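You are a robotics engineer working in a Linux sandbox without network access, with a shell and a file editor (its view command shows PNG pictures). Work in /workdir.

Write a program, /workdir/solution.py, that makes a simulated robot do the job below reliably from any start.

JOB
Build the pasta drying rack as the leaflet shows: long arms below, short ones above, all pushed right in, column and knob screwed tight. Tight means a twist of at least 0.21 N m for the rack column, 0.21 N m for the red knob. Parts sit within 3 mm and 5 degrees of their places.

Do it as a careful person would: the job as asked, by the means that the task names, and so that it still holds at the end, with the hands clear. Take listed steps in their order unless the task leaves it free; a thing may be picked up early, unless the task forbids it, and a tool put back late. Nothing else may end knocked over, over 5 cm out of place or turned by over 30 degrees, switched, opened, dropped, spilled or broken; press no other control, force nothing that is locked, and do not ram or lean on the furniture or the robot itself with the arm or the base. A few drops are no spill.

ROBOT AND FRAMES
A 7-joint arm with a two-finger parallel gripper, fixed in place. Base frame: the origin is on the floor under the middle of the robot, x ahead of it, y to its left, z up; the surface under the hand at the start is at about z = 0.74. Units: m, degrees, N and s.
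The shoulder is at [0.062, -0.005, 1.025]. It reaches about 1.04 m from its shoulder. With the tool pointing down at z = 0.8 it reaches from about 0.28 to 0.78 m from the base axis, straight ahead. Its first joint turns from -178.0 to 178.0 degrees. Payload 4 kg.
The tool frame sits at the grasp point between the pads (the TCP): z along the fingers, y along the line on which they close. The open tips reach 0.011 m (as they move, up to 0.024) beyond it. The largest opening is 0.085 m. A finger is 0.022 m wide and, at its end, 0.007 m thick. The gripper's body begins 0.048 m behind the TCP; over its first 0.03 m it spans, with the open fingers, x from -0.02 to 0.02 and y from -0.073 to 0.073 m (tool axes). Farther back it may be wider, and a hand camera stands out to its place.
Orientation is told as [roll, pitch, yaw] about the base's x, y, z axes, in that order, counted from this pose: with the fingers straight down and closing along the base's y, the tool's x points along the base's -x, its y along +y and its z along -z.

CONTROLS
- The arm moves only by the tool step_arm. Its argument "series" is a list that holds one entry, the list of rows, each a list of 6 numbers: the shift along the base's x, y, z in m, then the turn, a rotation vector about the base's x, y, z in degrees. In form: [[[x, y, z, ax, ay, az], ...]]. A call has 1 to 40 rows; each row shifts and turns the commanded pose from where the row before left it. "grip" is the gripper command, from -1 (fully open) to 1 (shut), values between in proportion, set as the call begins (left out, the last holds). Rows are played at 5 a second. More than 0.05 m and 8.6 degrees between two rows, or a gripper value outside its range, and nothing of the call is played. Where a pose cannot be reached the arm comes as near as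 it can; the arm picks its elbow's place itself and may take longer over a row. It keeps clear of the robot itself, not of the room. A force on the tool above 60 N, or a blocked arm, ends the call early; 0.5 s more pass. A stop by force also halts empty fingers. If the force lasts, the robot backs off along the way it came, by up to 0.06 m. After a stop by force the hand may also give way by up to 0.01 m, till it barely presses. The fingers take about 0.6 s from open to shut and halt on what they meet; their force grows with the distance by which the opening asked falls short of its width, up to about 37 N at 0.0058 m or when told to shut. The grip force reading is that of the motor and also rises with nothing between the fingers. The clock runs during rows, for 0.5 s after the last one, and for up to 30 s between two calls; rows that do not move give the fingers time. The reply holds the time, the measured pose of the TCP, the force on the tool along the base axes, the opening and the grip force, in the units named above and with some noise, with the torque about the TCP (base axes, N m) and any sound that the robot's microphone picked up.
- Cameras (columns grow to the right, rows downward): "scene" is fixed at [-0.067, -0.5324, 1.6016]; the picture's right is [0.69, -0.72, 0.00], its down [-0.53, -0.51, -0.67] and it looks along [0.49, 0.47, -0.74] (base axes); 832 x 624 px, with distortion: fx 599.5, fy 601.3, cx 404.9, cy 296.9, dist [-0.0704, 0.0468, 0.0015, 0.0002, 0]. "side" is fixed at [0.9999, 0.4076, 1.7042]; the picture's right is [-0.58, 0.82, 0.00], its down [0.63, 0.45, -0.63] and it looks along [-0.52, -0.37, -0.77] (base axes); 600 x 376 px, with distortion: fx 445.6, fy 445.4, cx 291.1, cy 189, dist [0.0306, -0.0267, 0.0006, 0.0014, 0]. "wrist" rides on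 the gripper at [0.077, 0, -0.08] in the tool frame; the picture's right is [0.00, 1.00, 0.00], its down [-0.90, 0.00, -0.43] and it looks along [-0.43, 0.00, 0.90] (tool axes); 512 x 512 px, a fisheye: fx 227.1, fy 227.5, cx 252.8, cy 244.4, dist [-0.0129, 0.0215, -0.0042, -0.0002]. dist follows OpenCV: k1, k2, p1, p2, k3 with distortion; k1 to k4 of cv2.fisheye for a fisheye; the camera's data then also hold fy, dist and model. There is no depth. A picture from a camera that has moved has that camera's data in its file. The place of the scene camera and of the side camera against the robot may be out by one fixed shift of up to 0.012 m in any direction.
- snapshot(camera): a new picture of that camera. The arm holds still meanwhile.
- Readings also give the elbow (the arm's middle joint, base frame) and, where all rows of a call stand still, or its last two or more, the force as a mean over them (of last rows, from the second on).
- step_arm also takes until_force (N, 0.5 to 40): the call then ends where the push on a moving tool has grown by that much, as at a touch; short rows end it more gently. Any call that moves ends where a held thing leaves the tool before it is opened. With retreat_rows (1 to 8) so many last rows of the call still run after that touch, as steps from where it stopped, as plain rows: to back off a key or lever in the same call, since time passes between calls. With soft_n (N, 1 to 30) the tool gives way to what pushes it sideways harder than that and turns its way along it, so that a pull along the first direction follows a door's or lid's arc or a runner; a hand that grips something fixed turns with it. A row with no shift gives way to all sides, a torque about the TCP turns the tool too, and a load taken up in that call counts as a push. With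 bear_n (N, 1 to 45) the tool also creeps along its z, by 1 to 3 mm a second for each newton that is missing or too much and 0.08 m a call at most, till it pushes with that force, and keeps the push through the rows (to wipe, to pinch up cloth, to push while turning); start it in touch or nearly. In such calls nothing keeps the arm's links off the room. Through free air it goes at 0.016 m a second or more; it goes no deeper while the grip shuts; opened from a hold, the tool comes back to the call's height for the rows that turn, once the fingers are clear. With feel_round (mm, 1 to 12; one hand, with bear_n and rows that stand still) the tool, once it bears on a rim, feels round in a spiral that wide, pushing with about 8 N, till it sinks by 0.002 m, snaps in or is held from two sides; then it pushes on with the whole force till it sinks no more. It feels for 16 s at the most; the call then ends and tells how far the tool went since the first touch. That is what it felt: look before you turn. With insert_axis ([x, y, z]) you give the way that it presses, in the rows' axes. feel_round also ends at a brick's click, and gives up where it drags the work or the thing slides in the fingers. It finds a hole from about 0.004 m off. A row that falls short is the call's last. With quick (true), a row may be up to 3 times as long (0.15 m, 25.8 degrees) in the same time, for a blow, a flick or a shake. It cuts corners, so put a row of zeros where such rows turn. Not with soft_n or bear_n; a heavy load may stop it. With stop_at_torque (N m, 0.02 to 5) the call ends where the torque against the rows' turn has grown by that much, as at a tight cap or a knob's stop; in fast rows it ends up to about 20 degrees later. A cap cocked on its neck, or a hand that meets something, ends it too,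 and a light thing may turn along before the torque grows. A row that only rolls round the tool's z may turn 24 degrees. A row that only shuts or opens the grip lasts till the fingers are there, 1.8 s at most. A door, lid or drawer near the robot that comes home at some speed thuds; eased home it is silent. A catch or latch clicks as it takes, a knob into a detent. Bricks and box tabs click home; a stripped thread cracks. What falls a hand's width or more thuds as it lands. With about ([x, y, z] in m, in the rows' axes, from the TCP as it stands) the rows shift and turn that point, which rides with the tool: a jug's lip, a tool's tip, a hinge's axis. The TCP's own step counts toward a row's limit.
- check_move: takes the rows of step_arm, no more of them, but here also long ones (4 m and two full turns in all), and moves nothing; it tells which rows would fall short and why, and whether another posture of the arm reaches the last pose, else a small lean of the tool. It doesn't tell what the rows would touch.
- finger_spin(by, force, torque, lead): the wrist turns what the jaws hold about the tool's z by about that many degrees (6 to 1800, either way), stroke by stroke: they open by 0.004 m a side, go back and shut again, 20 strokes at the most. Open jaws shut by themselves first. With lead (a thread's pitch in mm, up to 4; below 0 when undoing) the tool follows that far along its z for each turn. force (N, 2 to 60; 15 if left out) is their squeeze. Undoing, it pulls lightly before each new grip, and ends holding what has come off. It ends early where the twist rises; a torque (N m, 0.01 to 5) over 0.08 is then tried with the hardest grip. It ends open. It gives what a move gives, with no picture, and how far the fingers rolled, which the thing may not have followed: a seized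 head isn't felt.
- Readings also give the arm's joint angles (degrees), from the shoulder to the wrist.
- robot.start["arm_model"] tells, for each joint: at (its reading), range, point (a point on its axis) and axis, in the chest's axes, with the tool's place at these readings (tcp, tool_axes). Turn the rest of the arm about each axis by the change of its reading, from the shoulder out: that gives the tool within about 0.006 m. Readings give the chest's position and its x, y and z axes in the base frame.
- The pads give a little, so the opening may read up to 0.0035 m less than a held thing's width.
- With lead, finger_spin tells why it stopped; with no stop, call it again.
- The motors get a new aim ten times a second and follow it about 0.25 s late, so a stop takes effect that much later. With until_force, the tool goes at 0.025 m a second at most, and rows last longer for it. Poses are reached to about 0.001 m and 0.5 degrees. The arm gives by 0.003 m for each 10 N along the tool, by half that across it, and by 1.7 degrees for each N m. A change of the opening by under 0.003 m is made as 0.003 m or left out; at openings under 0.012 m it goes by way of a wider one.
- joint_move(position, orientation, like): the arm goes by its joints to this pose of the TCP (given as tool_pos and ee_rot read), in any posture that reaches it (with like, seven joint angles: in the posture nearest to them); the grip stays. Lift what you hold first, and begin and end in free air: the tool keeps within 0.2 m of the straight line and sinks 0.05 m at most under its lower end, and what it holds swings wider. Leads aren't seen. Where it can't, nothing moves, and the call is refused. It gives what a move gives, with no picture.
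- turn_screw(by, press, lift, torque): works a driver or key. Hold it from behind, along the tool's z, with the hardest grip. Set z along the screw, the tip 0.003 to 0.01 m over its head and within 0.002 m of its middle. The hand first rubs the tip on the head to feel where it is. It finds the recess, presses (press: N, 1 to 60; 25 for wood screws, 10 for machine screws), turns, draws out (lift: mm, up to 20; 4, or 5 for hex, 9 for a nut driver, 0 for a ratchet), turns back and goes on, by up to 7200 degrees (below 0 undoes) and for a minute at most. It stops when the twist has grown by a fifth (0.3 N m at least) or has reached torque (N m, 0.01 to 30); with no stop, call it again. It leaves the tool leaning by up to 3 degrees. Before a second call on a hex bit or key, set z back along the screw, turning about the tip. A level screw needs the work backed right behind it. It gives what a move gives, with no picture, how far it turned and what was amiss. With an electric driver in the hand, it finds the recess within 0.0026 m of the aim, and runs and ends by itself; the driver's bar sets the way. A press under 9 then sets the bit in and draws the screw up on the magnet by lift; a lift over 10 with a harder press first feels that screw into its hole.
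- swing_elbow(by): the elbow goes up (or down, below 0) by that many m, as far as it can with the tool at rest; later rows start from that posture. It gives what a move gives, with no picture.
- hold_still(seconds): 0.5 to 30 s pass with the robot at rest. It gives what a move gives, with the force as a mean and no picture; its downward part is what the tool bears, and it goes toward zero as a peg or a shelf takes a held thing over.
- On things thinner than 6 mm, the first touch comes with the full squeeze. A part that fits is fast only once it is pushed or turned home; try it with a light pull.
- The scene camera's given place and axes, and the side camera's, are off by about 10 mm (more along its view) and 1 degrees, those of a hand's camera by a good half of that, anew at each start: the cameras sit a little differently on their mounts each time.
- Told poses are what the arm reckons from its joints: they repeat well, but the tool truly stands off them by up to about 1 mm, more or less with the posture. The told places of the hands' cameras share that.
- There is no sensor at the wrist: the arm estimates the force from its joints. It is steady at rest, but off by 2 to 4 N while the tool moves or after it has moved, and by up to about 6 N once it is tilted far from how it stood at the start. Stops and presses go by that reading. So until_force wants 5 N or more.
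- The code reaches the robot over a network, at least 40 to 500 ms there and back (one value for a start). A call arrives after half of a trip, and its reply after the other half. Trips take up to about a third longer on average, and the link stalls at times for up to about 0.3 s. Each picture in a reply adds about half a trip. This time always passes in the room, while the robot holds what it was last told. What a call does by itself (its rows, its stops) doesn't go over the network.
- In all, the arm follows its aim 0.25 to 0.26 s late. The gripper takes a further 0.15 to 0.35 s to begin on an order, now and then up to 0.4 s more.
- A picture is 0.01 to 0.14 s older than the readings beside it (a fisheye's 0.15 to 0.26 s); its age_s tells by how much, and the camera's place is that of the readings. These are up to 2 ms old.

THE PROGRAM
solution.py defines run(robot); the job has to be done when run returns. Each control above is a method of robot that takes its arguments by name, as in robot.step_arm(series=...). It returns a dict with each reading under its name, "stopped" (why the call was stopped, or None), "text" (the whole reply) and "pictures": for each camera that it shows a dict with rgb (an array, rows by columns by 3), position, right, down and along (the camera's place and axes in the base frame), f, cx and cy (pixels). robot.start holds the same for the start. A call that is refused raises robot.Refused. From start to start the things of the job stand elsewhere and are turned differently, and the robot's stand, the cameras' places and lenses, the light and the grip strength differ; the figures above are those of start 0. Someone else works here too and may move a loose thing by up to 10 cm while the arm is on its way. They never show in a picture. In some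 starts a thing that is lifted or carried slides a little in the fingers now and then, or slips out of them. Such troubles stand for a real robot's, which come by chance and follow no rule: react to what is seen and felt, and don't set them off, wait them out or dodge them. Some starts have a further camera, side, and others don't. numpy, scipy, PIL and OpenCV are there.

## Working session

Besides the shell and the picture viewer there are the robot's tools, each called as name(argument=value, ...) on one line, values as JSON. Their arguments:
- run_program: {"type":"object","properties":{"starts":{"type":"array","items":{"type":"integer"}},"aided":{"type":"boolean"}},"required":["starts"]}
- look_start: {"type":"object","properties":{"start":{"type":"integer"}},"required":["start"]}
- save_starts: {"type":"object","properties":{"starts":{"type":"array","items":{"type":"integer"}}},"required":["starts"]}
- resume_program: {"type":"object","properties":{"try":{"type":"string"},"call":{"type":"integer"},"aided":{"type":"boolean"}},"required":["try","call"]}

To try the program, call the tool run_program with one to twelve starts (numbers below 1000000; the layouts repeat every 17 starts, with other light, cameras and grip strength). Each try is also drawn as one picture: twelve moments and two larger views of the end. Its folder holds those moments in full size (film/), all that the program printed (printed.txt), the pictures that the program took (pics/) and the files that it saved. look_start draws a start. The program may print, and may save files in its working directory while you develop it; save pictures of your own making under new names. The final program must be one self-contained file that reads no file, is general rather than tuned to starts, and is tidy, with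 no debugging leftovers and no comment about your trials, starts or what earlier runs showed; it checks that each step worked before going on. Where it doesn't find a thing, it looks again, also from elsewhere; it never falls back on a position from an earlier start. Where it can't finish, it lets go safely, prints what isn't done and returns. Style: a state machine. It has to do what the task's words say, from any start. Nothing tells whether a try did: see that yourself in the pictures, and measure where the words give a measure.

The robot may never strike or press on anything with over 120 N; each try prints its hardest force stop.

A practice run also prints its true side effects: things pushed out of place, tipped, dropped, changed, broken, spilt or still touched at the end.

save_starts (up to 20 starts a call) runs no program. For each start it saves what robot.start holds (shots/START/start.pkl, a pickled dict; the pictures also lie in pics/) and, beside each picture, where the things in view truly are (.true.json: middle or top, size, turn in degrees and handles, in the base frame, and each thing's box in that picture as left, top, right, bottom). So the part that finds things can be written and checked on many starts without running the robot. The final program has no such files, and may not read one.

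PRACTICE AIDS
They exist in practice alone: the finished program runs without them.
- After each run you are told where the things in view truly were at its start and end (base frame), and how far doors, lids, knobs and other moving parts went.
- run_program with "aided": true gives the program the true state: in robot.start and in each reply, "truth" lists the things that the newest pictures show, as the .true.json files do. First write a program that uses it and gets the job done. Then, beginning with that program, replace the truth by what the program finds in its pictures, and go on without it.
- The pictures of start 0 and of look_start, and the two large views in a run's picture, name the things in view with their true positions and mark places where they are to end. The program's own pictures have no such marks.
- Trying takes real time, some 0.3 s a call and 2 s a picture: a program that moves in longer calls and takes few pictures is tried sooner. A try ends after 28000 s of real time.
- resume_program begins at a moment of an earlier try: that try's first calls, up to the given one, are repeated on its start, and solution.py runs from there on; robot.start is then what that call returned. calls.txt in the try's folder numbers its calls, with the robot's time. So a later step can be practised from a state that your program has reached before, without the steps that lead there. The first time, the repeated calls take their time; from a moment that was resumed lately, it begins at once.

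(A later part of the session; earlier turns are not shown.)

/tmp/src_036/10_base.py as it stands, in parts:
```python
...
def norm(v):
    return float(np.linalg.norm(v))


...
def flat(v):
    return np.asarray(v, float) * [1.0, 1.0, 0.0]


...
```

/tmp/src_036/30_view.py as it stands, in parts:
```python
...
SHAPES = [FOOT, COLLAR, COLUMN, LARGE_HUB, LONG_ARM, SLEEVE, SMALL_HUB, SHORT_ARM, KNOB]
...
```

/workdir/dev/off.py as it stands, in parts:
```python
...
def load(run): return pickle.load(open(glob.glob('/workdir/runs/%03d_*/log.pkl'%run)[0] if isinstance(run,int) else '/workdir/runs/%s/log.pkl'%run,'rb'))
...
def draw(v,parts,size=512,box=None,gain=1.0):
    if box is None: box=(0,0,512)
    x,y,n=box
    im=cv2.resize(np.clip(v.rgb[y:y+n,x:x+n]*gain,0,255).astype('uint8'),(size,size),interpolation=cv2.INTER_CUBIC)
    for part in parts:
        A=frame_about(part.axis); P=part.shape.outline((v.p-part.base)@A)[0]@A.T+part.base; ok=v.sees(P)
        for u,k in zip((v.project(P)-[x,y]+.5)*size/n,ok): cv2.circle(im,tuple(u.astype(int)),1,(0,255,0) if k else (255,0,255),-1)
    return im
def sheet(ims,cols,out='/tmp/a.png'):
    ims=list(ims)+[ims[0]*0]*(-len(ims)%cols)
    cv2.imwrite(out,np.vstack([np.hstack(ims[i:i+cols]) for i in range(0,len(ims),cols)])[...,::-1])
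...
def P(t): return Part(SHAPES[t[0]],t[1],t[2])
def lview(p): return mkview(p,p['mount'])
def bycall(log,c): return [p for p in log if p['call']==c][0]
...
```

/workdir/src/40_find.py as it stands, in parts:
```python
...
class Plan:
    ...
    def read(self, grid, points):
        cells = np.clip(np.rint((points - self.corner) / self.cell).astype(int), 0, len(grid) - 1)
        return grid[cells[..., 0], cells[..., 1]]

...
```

```bash
cd /workdir; cat dev/tools2.py; cat dev/mk.sh dev/n.sh dev/t.sh dev/off.py dev/ed.py; ls runs | tail -30
```

```text
# ---- development only
import pickle as _pk, os as _os, json as _js, traceback as _tb
np.set_printoptions(precision=3, suppress=True, linewidth=160)
class Logged:
    def __init__(s, robot):
        s._r = robot; s.start = robot.start; s.Refused = robot.Refused; s.log = []; s.n = 0; s.last = robot.start; s.truth = robot.start.get('truth'); s.f = open('trace.txt', 'w'); s.notes = open('notes.txt', 'w'); s.job = None; rng = np.random.default_rng(int(abs(sum(robot.start['joint angles']) * 1000 + robot.start['pictures']['wrist']['f'] * 1000))); s.plan = {int(k): rng.uniform() for k in rng.choice(np.arange(1, 17), NDROPS, replace=False)}
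    def __getattr__(s, name):
        f = getattr(s._r, name)
        def call(**kw):
            h = s.job and s.job.hand
            if name == 'step_arm' and DROPS and h and h.load and h.load.shape.name == DROPS[0][0] and len(kw['series'][0]) > 8 and 'until_force' not in kw:
                frac = DROPS.pop(0)[1]; rows = kw['series'][0]; still = [[0.0] * 6]
                call(series=[rows[:int(len(rows) * frac)]]); say('INJECT drop at', s.last['tool_pos'], s.last['ee_rot'])
                call(series=[still], grip=max(-1, 1 - 2 * (h.opening + 0.01) / 0.085)); r = dict(call(series=[still * 3], grip=1.0)); r['stopped'] = 'left the tool'
                return r
            if name == 'step_arm' and h and h.load and len(h.room.rack) in s.plan and len(kw['series'][0]) > 8 and 'until_force' not in kw and _tb.extract_stack()[-4].name == 'travel':
                frac = s.plan.pop(len(h.room.rack)); rows = kw['series'][0]; still = [[0.0] * 6]; k = max(1, int((len(rows) - 5) * frac))
                call(series=[rows[:k][:8]])
                if k > 8: call(series=[rows[8:k]])
                say('INJECT drop of', h.load.shape.name, 'at', s.last['tool_pos'], s.last['ee_rot'])
                call(series=[rows[k:k + 4]], grip=max(-1, 1 - 2 * (h.opening + 0.01) / 0.085)); r = dict(call(series=[still * 3], grip=1.0)); r['stopped'] = 'left the tool'
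                return r
            s.n += 1
            try: r = f(**kw)
            except s.Refused as e:
                print(s.n, name, 'REFUSED', e, file=s.f, flush=True); raise
            if r.get('truth'): s.truth = r['truth']
            if 'tool_pos' in r: s.last = r
            a = {k: (v if k != 'series' else (len(v[0]), np.round(np.sum(v[0], 0) * [1e3, 1e3, 1e3, 1, 1, 1], 1).tolist())) for k, v in kw.items() if k not in ('like', 'position', 'orientation')}
            skip = ('t:', 'tool_pos', 'ee_rot', 'wrist_force', 'torque:', 'opening', 'finger_force', 'joint angles', 'elbow', 'chest', 'joints allow', 'taken', 'mean force')
            extra = ' | '.join(l for l in r['text'].split('\n') if not l.startswith(skip))
            if 'tool_pos' in r: print(s.n, name, a, '-> t', r['t'], r['tool_pos'], r['ee_rot'], 'F', r['wrist_force'], 'T', r['torque'], 'op', r['opening'], r['finger_force'], 'q', [round(x) for x in r['joint angles']], extra, file=s.f, flush=True)
            else: print(s.n, name, a, extra, ('pic %d' % len(s.log)) if name == 'snapshot' else '', file=s.f, flush=True)
            if name == 'snapshot':
                pic = dict(r['pictures'][kw['camera']]); pic.update(call=s.n, cam=kw['camera'], truth=r.get('truth'), **{k: s.last[k] for k in ('tool_pos', 'ee_rot', 'opening')})
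                if s.job:
                    h = s.job.hand; tup = lambda p: (SHAPES.index(p.shape), p.base.copy(), p.axis.copy())
                    pic.update(mount=h.mount.copy(), table=h.room.table, rack=[tup(p) for p in h.room.rack], loose=[tup(p) for p in h.room.loose], load=h.load and tup(h.held), where=[f.name for f in _tb.extract_stack()[-7:-2]])
                s.log.append(pic)
            return r
        return call
    def save(s): _pk.dump(s.log, open('log.pkl', 'wb'))
    def true(s, name): return [t for t in s.truth if name in t['name']]
L = None
def say(*a):
    print('#', *a, file=L.f, flush=True); print('[%d]' % L.n, *a, file=L.notes, flush=True)
def mm(v): return (np.array(v) * 1000).round(1).tolist()
TRUE_NAMES = {'collar': 'dark foot collar', 'column': 'rack column', 'long arm': 'long rack arm', 'short arm': 'short rack arm'}
def err(part):
    ts = [t for t in (L.truth or []) if t['name'] == TRUE_NAMES.get(part.shape.name, part.shape.name)]
    if not ts: return None
    c = part.at(part.shape.extent / 2); t = min(ts, key=lambda t: norm(t['centre'] - c)); d = np.array(t['centre']) - c
    if part.shape.count > 1:
        A = np.column_stack([part.axis, unit(np.cross(UP, part.axis)), UP])
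        return mm(d @ A), round(min(t['tilt'], 180 - t['tilt']) - 90), mm(t['foot_top_z'][0] + 0.006 - part.top[2])
    return mm(d), t['tilt']
def true_yaw(shape):
    if not L.truth: return float('nan')
    t = L.true(shape.name)
    if not t: t = [x for p in L.log if p['truth'] for x in p['truth'] if x['name'] == shape.name][-1:]
    return t[0]['yaw']
class _P(_pk.Pickler):
    def persistent_id(s, o):
        if isinstance(o, type) and globals().get(o.__name__) is o: return 'c' + o.__name__
        if isinstance(o, Shape): return 'c' + [k for k, v in globals().items() if v is o and k.isupper()][0]
        if isinstance(o, Logged): return 'r'
        if isinstance(o, View): return 'n'
        if isinstance(o, Plan): return 'p'
def ckpt(job, label=''):
    if label.startswith('STATE') or ALL_CKPT:
        with open('ckpt_%d.pkl' % L.n, 'wb') as f: _P(f).dump((label, job))
    say('CKPT', label, 't', L.last['t'])
    if UNTIL and label == 'STATE fetch' and len(job.room.rack) >= UNTIL: raise SystemError('until')
def restore(name, call):
    class U(_pk.Unpickler):
        def persistent_load(s, k): return L if k == 'r' else None if k in 'np' else globals()[k[1:]]
    import glob
    L.n = call
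    label, job = U(open(glob.glob('/workdir/runs/%s*/ckpt_%d.pkl' % (name, call))[0], 'rb')).load()
    job.room.plan = Room(job.room.base).plan
    job.visits=Counter(); job.room.notches=getattr(job.room,'notches',[p for p in job.room.loose if p.shape in HUB_OF and p.centre[2]>0.755]); return label, job
NDROPS = 0; DROPS = []; UNTIL = 0; RESUME = None; ALL_CKPT = False; BODY = None
def run(robot):
    global L
    L = Logged(robot)
    try:
        if RESUME: label, job = restore(*RESUME)
        else: label, job = 'STATE survey', Job(L)
        L.job = job
        if BODY: BODY(job)
        else: job.run(getattr(job, label.split()[1]))
    except SystemError: pass
    except Exception: 
        say(_tb.format_exc()); print(_tb.format_exc()[-400:])
    finally: L.save(); print('t', L.last['t'], 'calls', L.n)
cd /workdir; cat src/[1-7]*.py dev/tools2.py > solution.py; echo "$1" >> solution.py; [ -n "$2" ] && cat $2 >> solution.py; python3 -m py_compile solution.py; date
#!/bin/sh
# notes of a run: n.sh RUN from to
grep -v "CKPT\|rating" /workdir/runs/$1/notes.txt | awk -v a=$2 -v b=$3 '/^\[/{n=substr($1,2)+0} n>=a && n<=b' | sed "s/np.float64//g; s/'heading': //; s/'lean': //; s/'roll': //; s/, 'length'.*//; s/, /,/g" | cut -c1-${4:-200}
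#!/bin/sh
# trace of a run: t.sh RUN from to
awk -v a=$2 -v b=$3 '/^[0-9]/{n=$1+0} n>=a && n<=b' /workdir/runs/$1/trace.txt | grep -v CKPT | sed "s/step_arm //; s/'series': //; s/, /,/g; s/ T \[[^]]*\]//; s/; the commanded pose is now the measured one//; s/out of reach,approached as far as the arm can/OOR/; s/snapshot {'camera': 'wrist'}//; s/\.0,/,/g" | cut -c1-${4:-260}
import sys,pickle,glob,types
sys.path.insert(0,'/workdir/dev')
for f in sorted(glob.glob('/workdir/src/[0-8]*.py')): exec(compile(open(f).read(),f,'exec'))
np.set_printoptions(precision=3,suppress=True,linewidth=160)
def mm(v): return (np.array(v)*1000).round(1).tolist()
def load(run): return pickle.load(open(glob.glob('/workdir/runs/%03d_*/log.pkl'%run)[0] if isinstance(run,int) else '/workdir/runs/%s/log.pkl'%run,'rb'))
def fake(pic,mount=np.zeros(6)):
    h=types.SimpleNamespace(p=np.array(pic['tool_pos']),rot=Rotation.from_euler('xyz',pic['ee_rot'],degrees=True).as_matrix()@TOOL_DOWN,opening=pic['opening'],mount=mount)
    h.eye_p=np.array([0.0775,0,-0.0799]); h.eye_rot=np.array([[0,1,0],[-0.9026,0,-0.4305],[-0.4305,0,0.9026]]).T
    return h
def mkview(pic,mount=np.zeros(6)): return View(pic,fake(pic,mount))
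def draw(v,parts,size=512,box=None,gain=1.0):
    if box is None: box=(0,0,512)
    x,y,n=box
    im=cv2.resize(np.clip(v.rgb[y:y+n,x:x+n]*gain,0,255).astype('uint8'),(size,size),interpolation=cv2.INTER_CUBIC)
    for part in parts:
        A=frame_about(part.axis); P=part.shape.outline((v.p-part.base)@A)[0]@A.T+part.base; ok=v.sees(P)
        for u,k in zip((v.project(P)-[x,y]+.5)*size/n,ok): cv2.circle(im,tuple(u.astype(int)),1,(0,255,0) if k else (255,0,255),-1)
    return im
def sheet(ims,cols,out='/tmp/a.png'):
    ims=list(ims)+[ims[0]*0]*(-len(ims)%cols)
    cv2.imwrite(out,np.vstack([np.hstack(ims[i:i+cols]) for i in range(0,len(ims),cols)])[...,::-1])
def survey_log(s): return [p for p in load(('018' if s<26 else '019')+'_start%d'%s) if p['cam']=='wrist']
TN={'marble foot':FOOT,'dark foot collar':COLLAR,'large hub':LARGE_HUB,'long rack arm':LONG_ARM,'spacer sleeve':SLEEVE,'small hub':SMALL_HUB,'short rack arm':SHORT_ARM,'rack column':COLUMN}
def tparts(truth):
    out=[]
    for t in truth:
        sh=TN.get(t['name'])
        if sh is None: continue
        c=np.array(t['centre'])
        if sh is COLUMN: a=toward(t['yaw']); out.append(Part(sh,c-a*0.1,a))
        elif sh.lies: a=toward(t['yaw']+90); out.append(Part(sh,c-a*sh.length/2,a))
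        else: out.append(Part(sh,at_height(c,t['foot_top_z'][0])))
    return out
def P(t): return Part(SHAPES[t[0]],t[1],t[2])
def lview(p): return mkview(p,p['mount'])
def bycall(log,c): return [p for p in log if p['call']==c][0]
def crop(v,point,n,parts=(),size=400,gain=1.0):
    u=v.project(point); x,y=np.clip((u-n/2).astype(int),0,512-n); return draw(v,parts,size,(x,y,n),gain)
def job_at(run,call):
    class U(pickle.Unpickler):
        def persistent_load(s,k): return None if k in 'npr' else globals()[k[1:]]
        def find_class(s,m,n): return Exception if 'Refused' in n else super().find_class(m,n)
    label,job=U(open('/workdir/runs/%s/ckpt_%d.pkl'%(run,call),'rb')).load(); job.room.plan=Room(job.room.base).plan
    job.visits=Counter(); job.room.notches=getattr(job.room,'notches',[p for p in job.room.loose if p.shape in HUB_OF and p.centre[2]>0.755]); return job
def say(*a): print(*a)
def err(p): return ''
def sub(f,a,b,n=1):
    s=open(f).read(); assert s.count(a)>=1,(f,a); assert n==0 or s.count(a)==n,(f,a,s.count(a)); open(f,'w').write(s.replace(a,b))
B,H,V,F,G,J,S=['/workdir/src/'+x+'.py' for x in ('10_base','20_hand','30_view','40_find','50_grip','60_job','70_states')]
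035_start48
035_start49
035_start50
035_start60
035_start63
036_start51
036_start52
036_start53
036_start54
036_start55
036_start56
036_start57
036_start58
036_start59
036_start61
036_start62
036_start65
037_start51
038_start66
038_start67
038_start68
038_start70
038_start72
038_start74
038_start76
038_start77
038_start79
038_start80
038_start81
038_start82
```

```bash
cd /workdir; sh dev/n.sh 038_start77 430 600 220; cat > /tmp/e.py <<'E'
exec(open('/workdir/dev/off.py').read())
log=load('038_start77')
for p in log:
    if p['call']>440 and p['truth']:
        print(p['call'],p['where'][-3:],[ (np.round(t['centre'],3).tolist()) for t in p['truth'] if t['name']=='short rack arm'])
E
python3 /tmp/e.py
```

```text
[431]  foot [-0.5,1.2,-0.0] 0.82
[431]  far 4.2 0.89 0.1
[433]  in hand [-0.3,-0.7,-1.3] [-0.3,-0.7,-0.4] 0.5 0.93 0.93 err ([-0.1,0.5,1.3],-1,-1.1) ([0.2,-0.2,0.5],-1,-1.5)
[433]  hub [-0.1,1.1,0.0] [-1.1  0.4] 0.64 az err -0.4 err ([0.7,-0.4,-0.6],2)
[436]  in 15.9 -2.0 True
[437]  swung -93.6 None
[438]  in 16.5 -5.8 True
[443]  arm out by 0.2 droop -3.0 turn 0.9 0.88 err ([-0.7,-0.6,-3.6],-4,-9.6)
[452]  study short arm [640.5,-1.9,759.1] [0.542 0.841 0.002] 0.82 1.14 err ([0.2,-0.5,-1.1],0,-1.2)
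[452] take short arm [640.5,-1.9,759.1] {0,0,0
[455]  seen [-0.2,-1.0,-0.0] 0.83 1.1
[458]  gripped 0.012 [0.5,-0.5,0.4] [ 0.99 -0.09 -0.64]
[462]  foot [-0.3,-0.0,-0.0] 0.78
[462]  far 0.5 1.03 1.4
[464]  in hand [0.5,-0.2,0.7] [0.5,-0.3,-0.2] 0.4 0.93 0.93 err ([0.8,-0.4,-1.7],-2,-1.9) ([0.3,-0.6,-1.4],-2,-2.0)
[464]  hub [0.1,-0.2,-0.1] [-1.3  1.8] 0.68 az err 1.4 err ([0.5,-0.2,-0.5],2)
[468]  in 15.5 -6.5 True
[469]  swung -90.6 None
[470]  in 15.7 0.6 True
[475]  arm out by 0.1 droop -1.6 turn 0.7 0.89 err ([-0.5,0.2,-2.6],-2,-4.6)
[484]  study short arm [673.0,-24.2,757.8] [0.544 0.839 0.005] 0.86 1.34 err ([0.7,-0.8,0.2],0,-0.1)
[484] take short arm [673.0,-24.2,757.8] {0,0,0
[488]  seen [-0.1,-0.2,0.0] 0.82 1.13
[491]  gripped 0.012 [0.3,-0.5,0.0] [ 1.06 -0.03 -1.37]
[493] INJECT drop of short arm at [0.6533,-0.0097,0.8212] [-2.2,2.5,-120.1]
[495] TROUBLE the short arm slipped out of the fingers
[503]  study short arm [585.2,33.9,761.1] [-0.297 -0.955  0.001] 0.85 0.93 err ([-0.4,0.7,-0.1],0,-3.1)
[503] take short arm [585.2,33.9,761.1] {180,0,0
[506]  seen [0.1,-0.1,-0.0] 0.92 1.15
[509]  gripped 0.012 [-0.6,-0.5,-0.2] [ 0.47  0.32 -1.23]
[513]  foot [-0.0,-0.1,-0.0] 0.79
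[513]  far -0.5 1.02 0.4
[515]  in hand [-0.1,-0.5,-0.5] [-0.1,-0.5,-0.2] 0.2 0.88 0.89 err ([0.6,0.0,0.3],0,-2.6) ([0.7,-0.5,-0.1],0,-2.8)
[515]  hub [0.0,-0.8,-0.1] [0.5 0.1] 0.71 az err 0.4 err ([0.5,0.6,-0.4],0)
[521]  in 16.6 -2.1 True
[522]  swung 0.4 None
[523]  in 16.2 -1.6 True
[528]  arm out by -0.9 droop -2.9 turn 0.6 0.91 err ([-0.6,0.6,-2.6],-2,-7.6)
[530]  arms turned -3.0 true -2.1
[530]  arms turned -0.5 true -0.6
[533]  regrip 0.93 err ([-0.6,0.9,0.0],-2,-2.4)
[538]  in 15.9 -1.0 True
[539]  swung -2.7 None
[540]  in 17.3 -7.1 False
[546]  arm out by -0.6 droop -3.0 turn 0.4 0.87 err ([-0.6,1.5,-2.6],-2,-6.6)
[548]  arms turned 0.5 true -1.6
[548]  arms turned 1.5 true -1.0
[548] take red knob [613.4,264.3,754.1] {110,30,0.0
[551]  seen [0.2,-0.8,-0.0] 0.85 2.26
[554]  gripped 0.0316 [-0.0,0.6,0.5] [-0.36  1.65 -1.28]
[555]    route 278 2.4
[557]  foot [-0.8,1.7,-0.0] 0.92
[557]  in hand [-2.4,-0.3,2.9] [-1.5,-0.3,3.4] 2.1 0.65 0.96 err None None
[560]  lowered [0.3,0.2,240.0] [-0.2   2.25  0.96]
[563]  seated [-0.0,0.4,0.3] [-0.    -0.001  1.   ] 0.9 err None
[568]  spin {'mean force': [-0.44,0.88,-3.05],'fingers rolled': 900.0,'strokes': 6} None 's rolled: 900.0\nstrokes: 6'
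[569]  spin {'mean force': [-0.19,2.35,-1.16],'fingers rolled': 710.0,'strokes': 5} None 's rolled: 710.0\nstrokes: 5'
[570]  spin {'mean force': [0.22,0.61,-0.24],'fingers rolled': 553.0,'strokes': 6} the twist at the wrist rose to the torque asked for 's rolled: 553.0\nstrokes: 6\nstopped: the twist at the wrist rose to the torque aske
[574]  seated [0.3,0.5,-1.5] [-0.001 -0.     1.   ] 0.83 err None
[576]  arms turned -5.5 true -0.1
[576]  arms turned -6.0 true 0.0
443 ['run', 'check_arm', 'look_at'] [[0.45, 0.465, 0.954], [0.384, 0.392, 0.959], [0.641, -0.002, 0.758], [0.673, -0.023, 0.758]]
447 ['run', 'search', 'look_at'] [[0.45, 0.465, 0.954], [0.384, 0.392, 0.959], [0.641, -0.002, 0.758], [0.673, -0.023, 0.758]]
450 ['search', 'study', 'look_at'] [[0.45, 0.465, 0.954], [0.384, 0.392, 0.959], [0.641, -0.002, 0.758], [0.673, -0.023, 0.758]]
452 ['search', 'study', 'look_at'] [[0.45, 0.465, 0.954], [0.384, 0.392, 0.959], [0.641, -0.002, 0.758], [0.673, -0.023, 0.758]]
455 ['run', 'fetch', 'take'] [[0.45, 0.465, 0.954], [0.384, 0.392, 0.959], [0.641, -0.002, 0.758], [0.673, -0.023, 0.758]]
462 ['aim_at_socket', 'sight_socket', 'view_of_rack'] [[0.45, 0.465, 0.954], [0.384, 0.392, 0.959], [0.45, 0.206, 0.911], [0.674, -0.024, 0.758]]
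464 ['run', 'plug', 'aim_at_socket'] [[0.45, 0.465, 0.954], [0.384, 0.392, 0.959], [0.426, 0.283, 0.965], [0.674, -0.024, 0.758]]
475 ['run', 'check_arm', 'look_at'] [[0.525, 0.391, 0.95], [0.451, 0.457, 0.96], [0.384, 0.391, 0.96], [0.674, -0.024, 0.758]]
479 ['run', 'search', 'look_at'] [[0.525, 0.391, 0.95], [0.451, 0.457, 0.96], [0.384, 0.391, 0.96], [0.674, -0.024, 0.758]]
482 ['search', 'study', 'look_at'] [[0.525, 0.391, 0.95], [0.451, 0.457, 0.96], [0.384, 0.391, 0.96], [0.674, -0.024, 0.758]]
484 ['search', 'study', 'look_at'] [[0.525, 0.391, 0.95], [0.451, 0.457, 0.96], [0.384, 0.391, 0.96], [0.674, -0.024, 0.758]]
488 ['run', 'fetch', 'take'] [[0.525, 0.391, 0.95], [0.451, 0.457, 0.96], [0.384, 0.391, 0.96], [0.674, -0.024, 0.758]]
499 ['run', 'search', 'look_at'] [[0.525, 0.391, 0.95], [0.451, 0.457, 0.96], [0.384, 0.391, 0.96], [0.586, 0.034, 0.761]]
501 ['search', 'study', 'look_at'] [[0.525, 0.391, 0.95], [0.451, 0.457, 0.96], [0.384, 0.391, 0.96], [0.586, 0.034, 0.761]]
503 ['search', 'study', 'look_at'] [[0.525, 0.391, 0.95], [0.451, 0.457, 0.96], [0.384, 0.391, 0.96], [0.586, 0.034, 0.761]]
506 ['run', 'fetch', 'take'] [[0.525, 0.391, 0.95], [0.451, 0.457, 0.96], [0.384, 0.391, 0.96], [0.586, 0.034, 0.761]]
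513 ['aim_at_socket', 'sight_socket', 'view_of_rack'] [[0.525, 0.391, 0.95], [0.451, 0.457, 0.96], [0.384, 0.391, 0.96], [0.45, 0.204, 0.912]]
515 ['run', 'plug', 'aim_at_socket'] [[0.525, 0.391, 0.95], [0.451, 0.457, 0.96], [0.384, 0.391, 0.96], [0.473, 0.282, 0.963]]
528 ['run', 'check_arm', 'look_at'] [[0.471, 0.509, 0.746], [0.451, 0.458, 0.96], [0.384, 0.391, 0.96], [0.45, 0.325, 0.96]]
530 ['align', 'misalignment', 'look_at'] [[0.471, 0.509, 0.746], [0.451, 0.458, 0.96], [0.384, 0.391, 0.96], [0.45, 0.325, 0.96]]
533 ['run', 'run', 'press_arm'] [[0.471, 0.509, 0.746], [0.451, 0.458, 0.96], [0.384, 0.391, 0.96], [0.45, 0.325, 0.96]]
546 ['run', 'check_arm', 'look_at'] [[0.471, 0.509, 0.746], [0.452, 0.458, 0.96], [0.384, 0.393, 0.96], [0.447, 0.325, 0.96]]
548 ['align', 'misalignment', 'look_at'] [[0.471, 0.509, 0.746], [0.452, 0.458, 0.96], [0.384, 0.393, 0.96], [0.447, 0.325, 0.96]]
551 ['run', 'fetch', 'take'] [[0.471, 0.509, 0.746], [0.452, 0.458, 0.96], [0.384, 0.393, 0.96], [0.447, 0.325, 0.96]]
557 ['run', 'stack', 'view_of_rack'] [[0.471, 0.509, 0.746], [0.452, 0.458, 0.96], [0.384, 0.393, 0.96], [0.447, 0.325, 0.96]]
563 ['run', 'run', 'check_stacked'] [[0.471, 0.509, 0.746], [0.452, 0.458, 0.96], [0.384, 0.393, 0.96], [0.447, 0.325, 0.96]]
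574 ['screw_knob', 'rise_of', 'look_at'] [[0.471, 0.509, 0.746], [0.461, 0.457, 0.96], [0.385, 0.4, 0.96], [0.441, 0.325, 0.96]]
576 ['finish', 'misalignment', 'look_at'] [[0.471, 0.509, 0.746], [0.461, 0.457, 0.96], [0.385, 0.4, 0.96], [0.441, 0.325, 0.96]]
```

```bash
cd /workdir; sh dev/n.sh 038_start77 340 430 220; cat > /tmp/e.py <<'E'
exec(open('/workdir/dev/off.py').read())
log=load('038_start77')
for p in log:
    if 340<p['call']<445 and p['truth']:
        print(p['call'],p['where'][-3:],[ (np.round(t['centre'],3).tolist(),t['tilt']) for t in p['truth'] if t['name']=='short rack arm'])
E
python3 /tmp/e.py
```

```text
[340]  arm out by 0.6 droop -2.2 turn 1.2 0.82 err ([-0.6,-0.8,-3.6],-4,-9.6)
[340] take short arm [553.7,162.2,758.6] {0,20,12
[344]  seen [-0.2,-0.1,0.0] 0.84 1.2
[347]  gripped 0.012 [0.7,-0.6,0.2] [0.78 1.14 0.35]
[349] INJECT drop of short arm at [0.5333,0.1569,0.8293] [-13.0,22.3,-126.0]
[351] TROUBLE the short arm slipped out of the fingers
[360]  study short arm [493.4,195.6,755.7] [ 0.368 -0.913  0.175] 0.91 1.16 err ([-0.0,0.7,0.3],-10,-21.7)
[360] drag 10.2 [508.3,153.4,793.7] [59.8,-148.4,0.0]
[365]  touched [0.4,0.3,-1.1] [1.4 1.  0.1]
[372]  gone short arm [584.1,138.9,758.6] [0.09]
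[372]  gone short arm [615.0,116.2,758.6] [0.11]
[378]  study short arm [567.5,53.6,753.7] [-0.204  0.968 -0.143] 0.9 1.15 err ([0.3,-0.6,0.3],-8,-1.5)
[378] take short arm [567.5,53.6,753.7] {0,0,0
[382]  seen [-0.1,0.3,0.0] 0.9 1.03
[385]  gripped 0.012 [0.3,-0.2,-0.1] [ 0.92  0.99 -1.07]
[389]  foot [-0.3,1.0,-0.0] 0.81
[389]  far 1.1 0.9 -0.0
[391]  in hand [-0.4,-0.6,-2.3] [-0.4,-0.4,1.2] 1.8 0.9 0.91 err ([-0.4,0.1,0.1],-3,-4.7) ([-0.0,-0.4,-0.5],-3,-3.5)
[391]  hub [0.0,1.2,0.1] [-1.5  0.3] 0.63 az err 0.5 err ([0.6,-0.4,-0.6],2)
[395]  in 3.9 0.7 True
[398]  foot [-0.6,1.1,-0.0] 0.8
[398]  far 3.2 0.91 1.1
[400]  in hand [0.1,-0.7,-2.0] [0.1,-0.6,0.8] 1.4 0.91 0.91 err ([0.4,-0.2,-0.1],-3,-3.4) ([0.4,-0.9,-0.7],-3,-2.5)
[400]  hub [-0.1,1.0,0.0] [-1.6  0.4] 0.62 az err 0.6 err ([0.7,-0.2,-0.6],2)
[404]  in -0.4 -0.8 True
[407]  foot [-0.5,1.3,-0.0] 0.78
[407]  far 4.2 0.89 1.1
[409]  in hand [-0.2,-0.5,-2.2] [-0.2,-0.4,1.2] 1.7 0.9 0.95 err ([0.1,0.2,-0.2],-3,-4.5) ([0.3,-0.3,-0.7],-3,-3.3)
[409]  hub [-0.1,1.1,-0.1] [-1.3  0.4] 0.64 az err 0.1 err ([0.7,-0.4,-0.5],2)
[415]  in -0.2 -1.8 True
[416] TROUBLE the short arm misses its socket
[421] take short arm [567.8,54.0,753.7] {0,0,0
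[425]  seen [-1.3,-0.4,0.0] 0.93 1.17
[428]  gripped 0.012 [0.4,0.1,0.9] [ 0.62 -0.07 -2.24]
344 ['run', 'fetch', 'take'] [([0.384, 0.391, 0.959], 94), ([0.554, 0.162, 0.758], 90), ([0.585, 0.139, 0.758], 90), ([0.615, 0.117, 0.758], 90)]
355 ['run', 'search', 'look_at'] [([0.384, 0.391, 0.959], 94), ([0.494, 0.196, 0.756], 80), ([0.585, 0.139, 0.758], 90), ([0.615, 0.117, 0.758], 90)]
358 ['search', 'study', 'look_at'] [([0.384, 0.391, 0.959], 94), ([0.494, 0.196, 0.756], 80), ([0.585, 0.139, 0.758], 90), ([0.615, 0.117, 0.758], 90)]
360 ['search', 'study', 'look_at'] [([0.384, 0.391, 0.959], 94), ([0.494, 0.196, 0.756], 80), ([0.585, 0.139, 0.758], 90), ([0.615, 0.117, 0.758], 90)]
372 ['run', 'search', 'look_at'] [([0.384, 0.391, 0.959], 94), ([0.568, 0.054, 0.754], 82), ([0.642, -0.002, 0.758], 90), ([0.674, -0.023, 0.758], 90)]
376 ['search', 'study', 'look_at'] [([0.384, 0.391, 0.959], 94), ([0.568, 0.054, 0.754], 82), ([0.642, -0.002, 0.758], 90), ([0.674, -0.023, 0.758], 90)]
378 ['search', 'study', 'look_at'] [([0.384, 0.391, 0.959], 94), ([0.568, 0.054, 0.754], 82), ([0.642, -0.002, 0.758], 90), ([0.674, -0.023, 0.758], 90)]
382 ['run', 'fetch', 'take'] [([0.384, 0.391, 0.959], 94), ([0.568, 0.054, 0.754], 82), ([0.642, -0.002, 0.758], 90), ([0.674, -0.023, 0.758], 90)]
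389 ['aim_at_socket', 'sight_socket', 'view_of_rack'] [([0.384, 0.391, 0.959], 94), ([0.449, 0.22, 0.926], 129), ([0.642, -0.002, 0.758], 90), ([0.673, -0.023, 0.758], 90)]
391 ['run', 'plug', 'aim_at_socket'] [([0.384, 0.391, 0.959], 94), ([0.427, 0.28, 0.964], 87), ([0.642, -0.002, 0.758], 90), ([0.673, -0.023, 0.758], 90)]
398 ['aim_at_socket', 'sight_socket', 'view_of_rack'] [([0.383, 0.387, 0.958], 94), ([0.448, 0.22, 0.925], 130), ([0.642, -0.002, 0.758], 90), ([0.673, -0.023, 0.758], 90)]
400 ['run', 'plug', 'aim_at_socket'] [([0.383, 0.387, 0.958], 94), ([0.43, 0.28, 0.963], 87), ([0.642, -0.002, 0.758], 90), ([0.673, -0.023, 0.758], 90)]
407 ['aim_at_socket', 'sight_socket', 'view_of_rack'] [([0.383, 0.387, 0.958], 94), ([0.449, 0.22, 0.925], 130), ([0.642, -0.002, 0.758], 90), ([0.673, -0.023, 0.758], 90)]
409 ['run', 'plug', 'aim_at_socket'] [([0.383, 0.387, 0.958], 94), ([0.432, 0.28, 0.964], 87), ([0.642, -0.002, 0.758], 90), ([0.673, -0.023, 0.758], 90)]
425 ['run', 'fetch', 'take'] [([0.384, 0.385, 0.958], 94), ([0.567, 0.053, 0.754], 82), ([0.642, -0.002, 0.758], 90), ([0.673, -0.023, 0.758], 90)]
431 ['aim_at_socket', 'sight_socket', 'view_of_rack'] [([0.384, 0.385, 0.958], 94), ([0.449, 0.219, 0.925], 132), ([0.641, -0.002, 0.758], 90), ([0.673, -0.023, 0.758], 90)]
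433 ['run', 'plug', 'aim_at_socket'] [([0.384, 0.385, 0.958], 94), ([0.432, 0.28, 0.965], 89), ([0.641, -0.002, 0.758], 90), ([0.673, -0.023, 0.758], 90)]
443 ['run', 'check_arm', 'look_at'] [([0.45, 0.465, 0.954], 98), ([0.384, 0.392, 0.959], 94), ([0.641, -0.002, 0.758], 90), ([0.673, -0.023, 0.758], 90)]
```

```bash
cd /workdir; cat /tmp/fin.py; cat > /tmp/creep.py <<'E'
exec(open('/workdir/dev/off.py').read())
import os
for d in sorted(glob.glob('/workdir/runs/03[3-8]_*')):
    if not os.path.exists(d+'/log.pkl'): continue
    log=pickle.load(open(d+'/log.pkl','rb'))
    out=[]
    for nm,hubn,z0,r0 in (('long rack arm','large hub',0.902,94.5),('short rack arm','small hub',0.962,66.0)):
        prev=None
        for p in log:
            if not p['truth'] or 'rack' not in p: continue
            n=sum(1 for t in p['rack'] if SHAPES[t[0]].name==nm.replace(' rack',''))
            hub=[t for t in p['truth'] if t['name']==hubn]
            if not hub or not n: continue
            c=np.array(hub[0]['centre'])
            rs=[(round(norm(flat(np.array(t['centre'])-c))*1000-r0,1),t['tilt']) for t in p['truth'] if t['name']==nm and abs(t['centre'][2]-z0+0.005)<0.012 and norm(flat(np.array(t['centre'])-c))<r0/1000+0.016]
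            if rs:
                m=max(rs)
                if prev is None or abs(m[0]-prev)>1.0:
                    if m[0]>1.5 or (prev or 0)>1.5: out.append((nm[0],p['call'],p['where'][-2],n,m))
                    prev=m[0]
    print(d[-11:],out)
E
python3 /tmp/creep.py
```

```text
exec(open('/workdir/dev/off.py').read())
for d in sorted(glob.glob('/workdir/runs/%s_*'%sys.argv[1])):
    name=d.split('/')[-1]
    if 'built' not in open(d+'/printed.txt').read(): continue
    log=load(name); T=log[-1]['truth']
    out=[]
    for hub,arm,n,L in (('large hub','long rack arm',6,165),('small hub','short rack arm',4,115)):
        h=[t for t in T if t['name']==hub]
        if not h: out.append('no '+hub); continue
        h=h[0]; c=np.array(h['centre']); s=''
        for t in T:
            if t['name']==arm:
                v=np.array(t['centre'])-c
                s+=' %.1f/%+.1f/%+.1f/%+.1f'%(norm(flat(v))*1000-(94.5 if n==6 else 66), v[2]*1000, wrap(t['yaw']-h['yaw']-90,360/n), wrap(heading_of(v)-h['yaw'],360/n))
        out.append('tilt %s'%h['tilt']+s)
    print(name, *out, sep='\n   ')
033_start34 [('l', 243, 'check_arm', 3, (4.1, 93)), ('l', 257, 'check_arm', 3, (0.9, 92))]
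034_start35 []
034_start36 []
034_start38 []
034_start39 []
034_start43 []
034_start46 []
035_start41 []
035_start44 []
035_start45 [('s', 397, 'check_arm', 4, (5.6, 94)), ('s', 415, 'check_arm', 4, (1.2, 92))]
035_start47 []
035_start48 []
035_start49 []
035_start50 []
035_start60 [('s', 419, 'check_arm', 2, (6.0, 94)), ('s', 435, 'check_arm', 2, (1.0, 92))]
035_start63 []
036_start51 []
036_start52 [('s', 618, 'rise_of', 4, (2.3, 93))]
036_start53 []
036_start54 []
036_start55 [('l', 153, 'check_arm', 1, (1.7, 93)), ('l', 243, 'check_arm', 5, (2.9, 91)), ('l', 380, 'check_arm', 6, (1.6, 91)), ('l', 424, 'check_arm', 6, (2.9, 91)), ('l', 452, 'fetch', 6, (1.5, 91)), ('l', 509, 'search', 6, (3.0, 91)), ('s', 472, 'check_arm', 3, (4.3, 92)), ('s', 489, 'check_arm', 3, (0.8, 92))]
036_start56 [('s', 503, 'rise_of', 4, (1.8, 91))]
036_start57 [('l', 271, 'check_arm', 4, (6.2, 92)), ('l', 287, 'check_arm', 4, (1.0, 94))]
036_start58 []
036_start59 []
036_start61 []
036_start62 []
036_start65 []
037_start51 []
038_start66 []
038_start67 []
038_start68 []
038_start70 []
038_start72 []
038_start74 []
038_start76 [('l', 231, 'check_arm', 2, (1.7, 94))]
038_start77 [('s', 443, 'check_arm', 2, (8.0, 98)), ('s', 528, 'check_arm', 4, (1.0, 92))]
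038_start79 []
038_start80 []
038_start81 [('l', 301, 'check_arm', 4, (4.5, 88)), ('l', 319, 'check_arm', 4, (0.4, 89)), ('l', 412, 'check_arm', 5, (5.5, 91)), ('l', 430, 'check_arm', 5, (2.3, 91))]
038_start82 []
```

```bash
cd /workdir; sh dev/t.sh 038_start77 433 444 330; cat > /tmp/e.py <<'E'
exec(open('/workdir/dev/off.py').read())
log=load('038_start77')
sheet([draw(lview(bycall(log,c)),[P(t) for t in bycall(log,c)['rack'][-4:]],600) for c in (443,475,528,530,548,576)],3)
E
python3 /tmp/e.py
```

```text
433   pic 78
#  in hand [-0.3,-0.7,-1.3] [-0.3,-0.7,-0.4] 0.5 0.93 0.93 err ([-0.1,0.5,1.3],-1,-1.1) ([0.2,-0.2,0.5],-1,-1.5)
#  hub [-0.1,1.1,0.0] [-1.1  0.4] 0.64 az err -0.4 err ([0.7,-0.4,-0.6],2)
434 {(4,[22.2,16.3,-0,0.2,0,-0.5])} -> t 1058.7 [0.4564,0.269,0.9842] [0.2,-0.3,-86.4] F [-0.3,0.5,-2.6] op 0.012 32.7 q [40,26,9,85,-4,70,63] 
435 {(3,[-0.5,8,-0.1,-0,-0,-0.0])} -> t 1060.1 [0.4565,0.2767,0.9842] [-0.1,0.1,-86.4] F [0.9,1,-2.1] op 0.012 32.3 q [40,26,9,84,-4,70,63] 
436 {(11,[-1.7,26.5,-0.1,0,0,0.0]),'until_force': 6} -> t 1062.8 [0.4553,0.2987,0.9841] [-0.1,0,-86.5] F [0.7,-2,-1.8] op 0.012 32.6 q [42,28,8,81,-4,71,60] stopped in row 10: the force on the tool changed by as much as was asked; the commanded pose now lies on the row's line,as far along as the tool got
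#  in 15.9 -2.0 True
437 {(22,[-98.8,92.5,0,0,0,-93.6]),'until_force': 14} -> t 1070.3 [0.3561,0.3913,0.9844] [-0.1,-0.1,179.8] F [0.9,0.7,-0.7] op 0.012 32.7 q [69,28,26,83,-13,72,-42] 
#  swung -93.6 None
438 {(4,[5,-0,-0,0,0,0.0]),'until_force': 6} -> t 1071.8 [0.3572,0.3914,0.9844] [0,-0.4,-180.0] F [0.3,0.3,-0.9] op 0.012 32.4 q [69,29,26,82,-13,72,-41] stopped in row 4: the force on the tool changed by as much as was asked; the commanded pose now lies on the row's line,as far along as the tool got
#  in 16.5 -5.8 True
439 {(1,[0,0,0,0,0,0.0]),'grip': 0.43529411764705883} -> t 1073.2 [0.3572,0.3915,0.9843] [0,-0.4,180.0] F [0.6,0.4,-0.8] op 0.0236 0.0 q [69,29,26,82,-13,72,-41] 
440 {(4,[0,0,35,0,0,0.0])} -> t 1074.8 [0.3571,0.3911,1.0193] [0,-0.4,180.0] F [0.2,0.1,-1.9] op 0.0236 0.0 q [69,27,26,78,-12,78,-42] 
441 {(11,[-70,40,31.5,18.9,9.8,-58.9])} -> t 1078.2 [0.2868,0.4313,1.0503] [-10,-16.5,121.6] F [-0.5,-0.3,-0.3] op 0.0236 0.1 q [82,15,34,94,-24,60,-100] 
442 swing_elbow {'by': 0.3} -> t 1079.2 [0.287,0.4313,1.0503] [-10,-16.5,121.6] F [-0.4,-0.2,-0.2] op 0.0236 0.1 q [82,15,34,94,-24,60,-100] OOR: row 1
443   pic 79
#  arm out by 0.2 droop -3.0 turn 0.9 0.88 err ([-0.7,-0.6,-3.6],-4,-9.6)
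444 {(1,[0,0,0,0,0,0.0]),'grip': -1.0} -> t 1081.8 [0.287,0.4313,1.0503] [-10,-16.5,121.6] F [-0.4,-0.2,-0.1] op 0.0852 0.0 q [82,15,34,94,-24,60,-100] 
```

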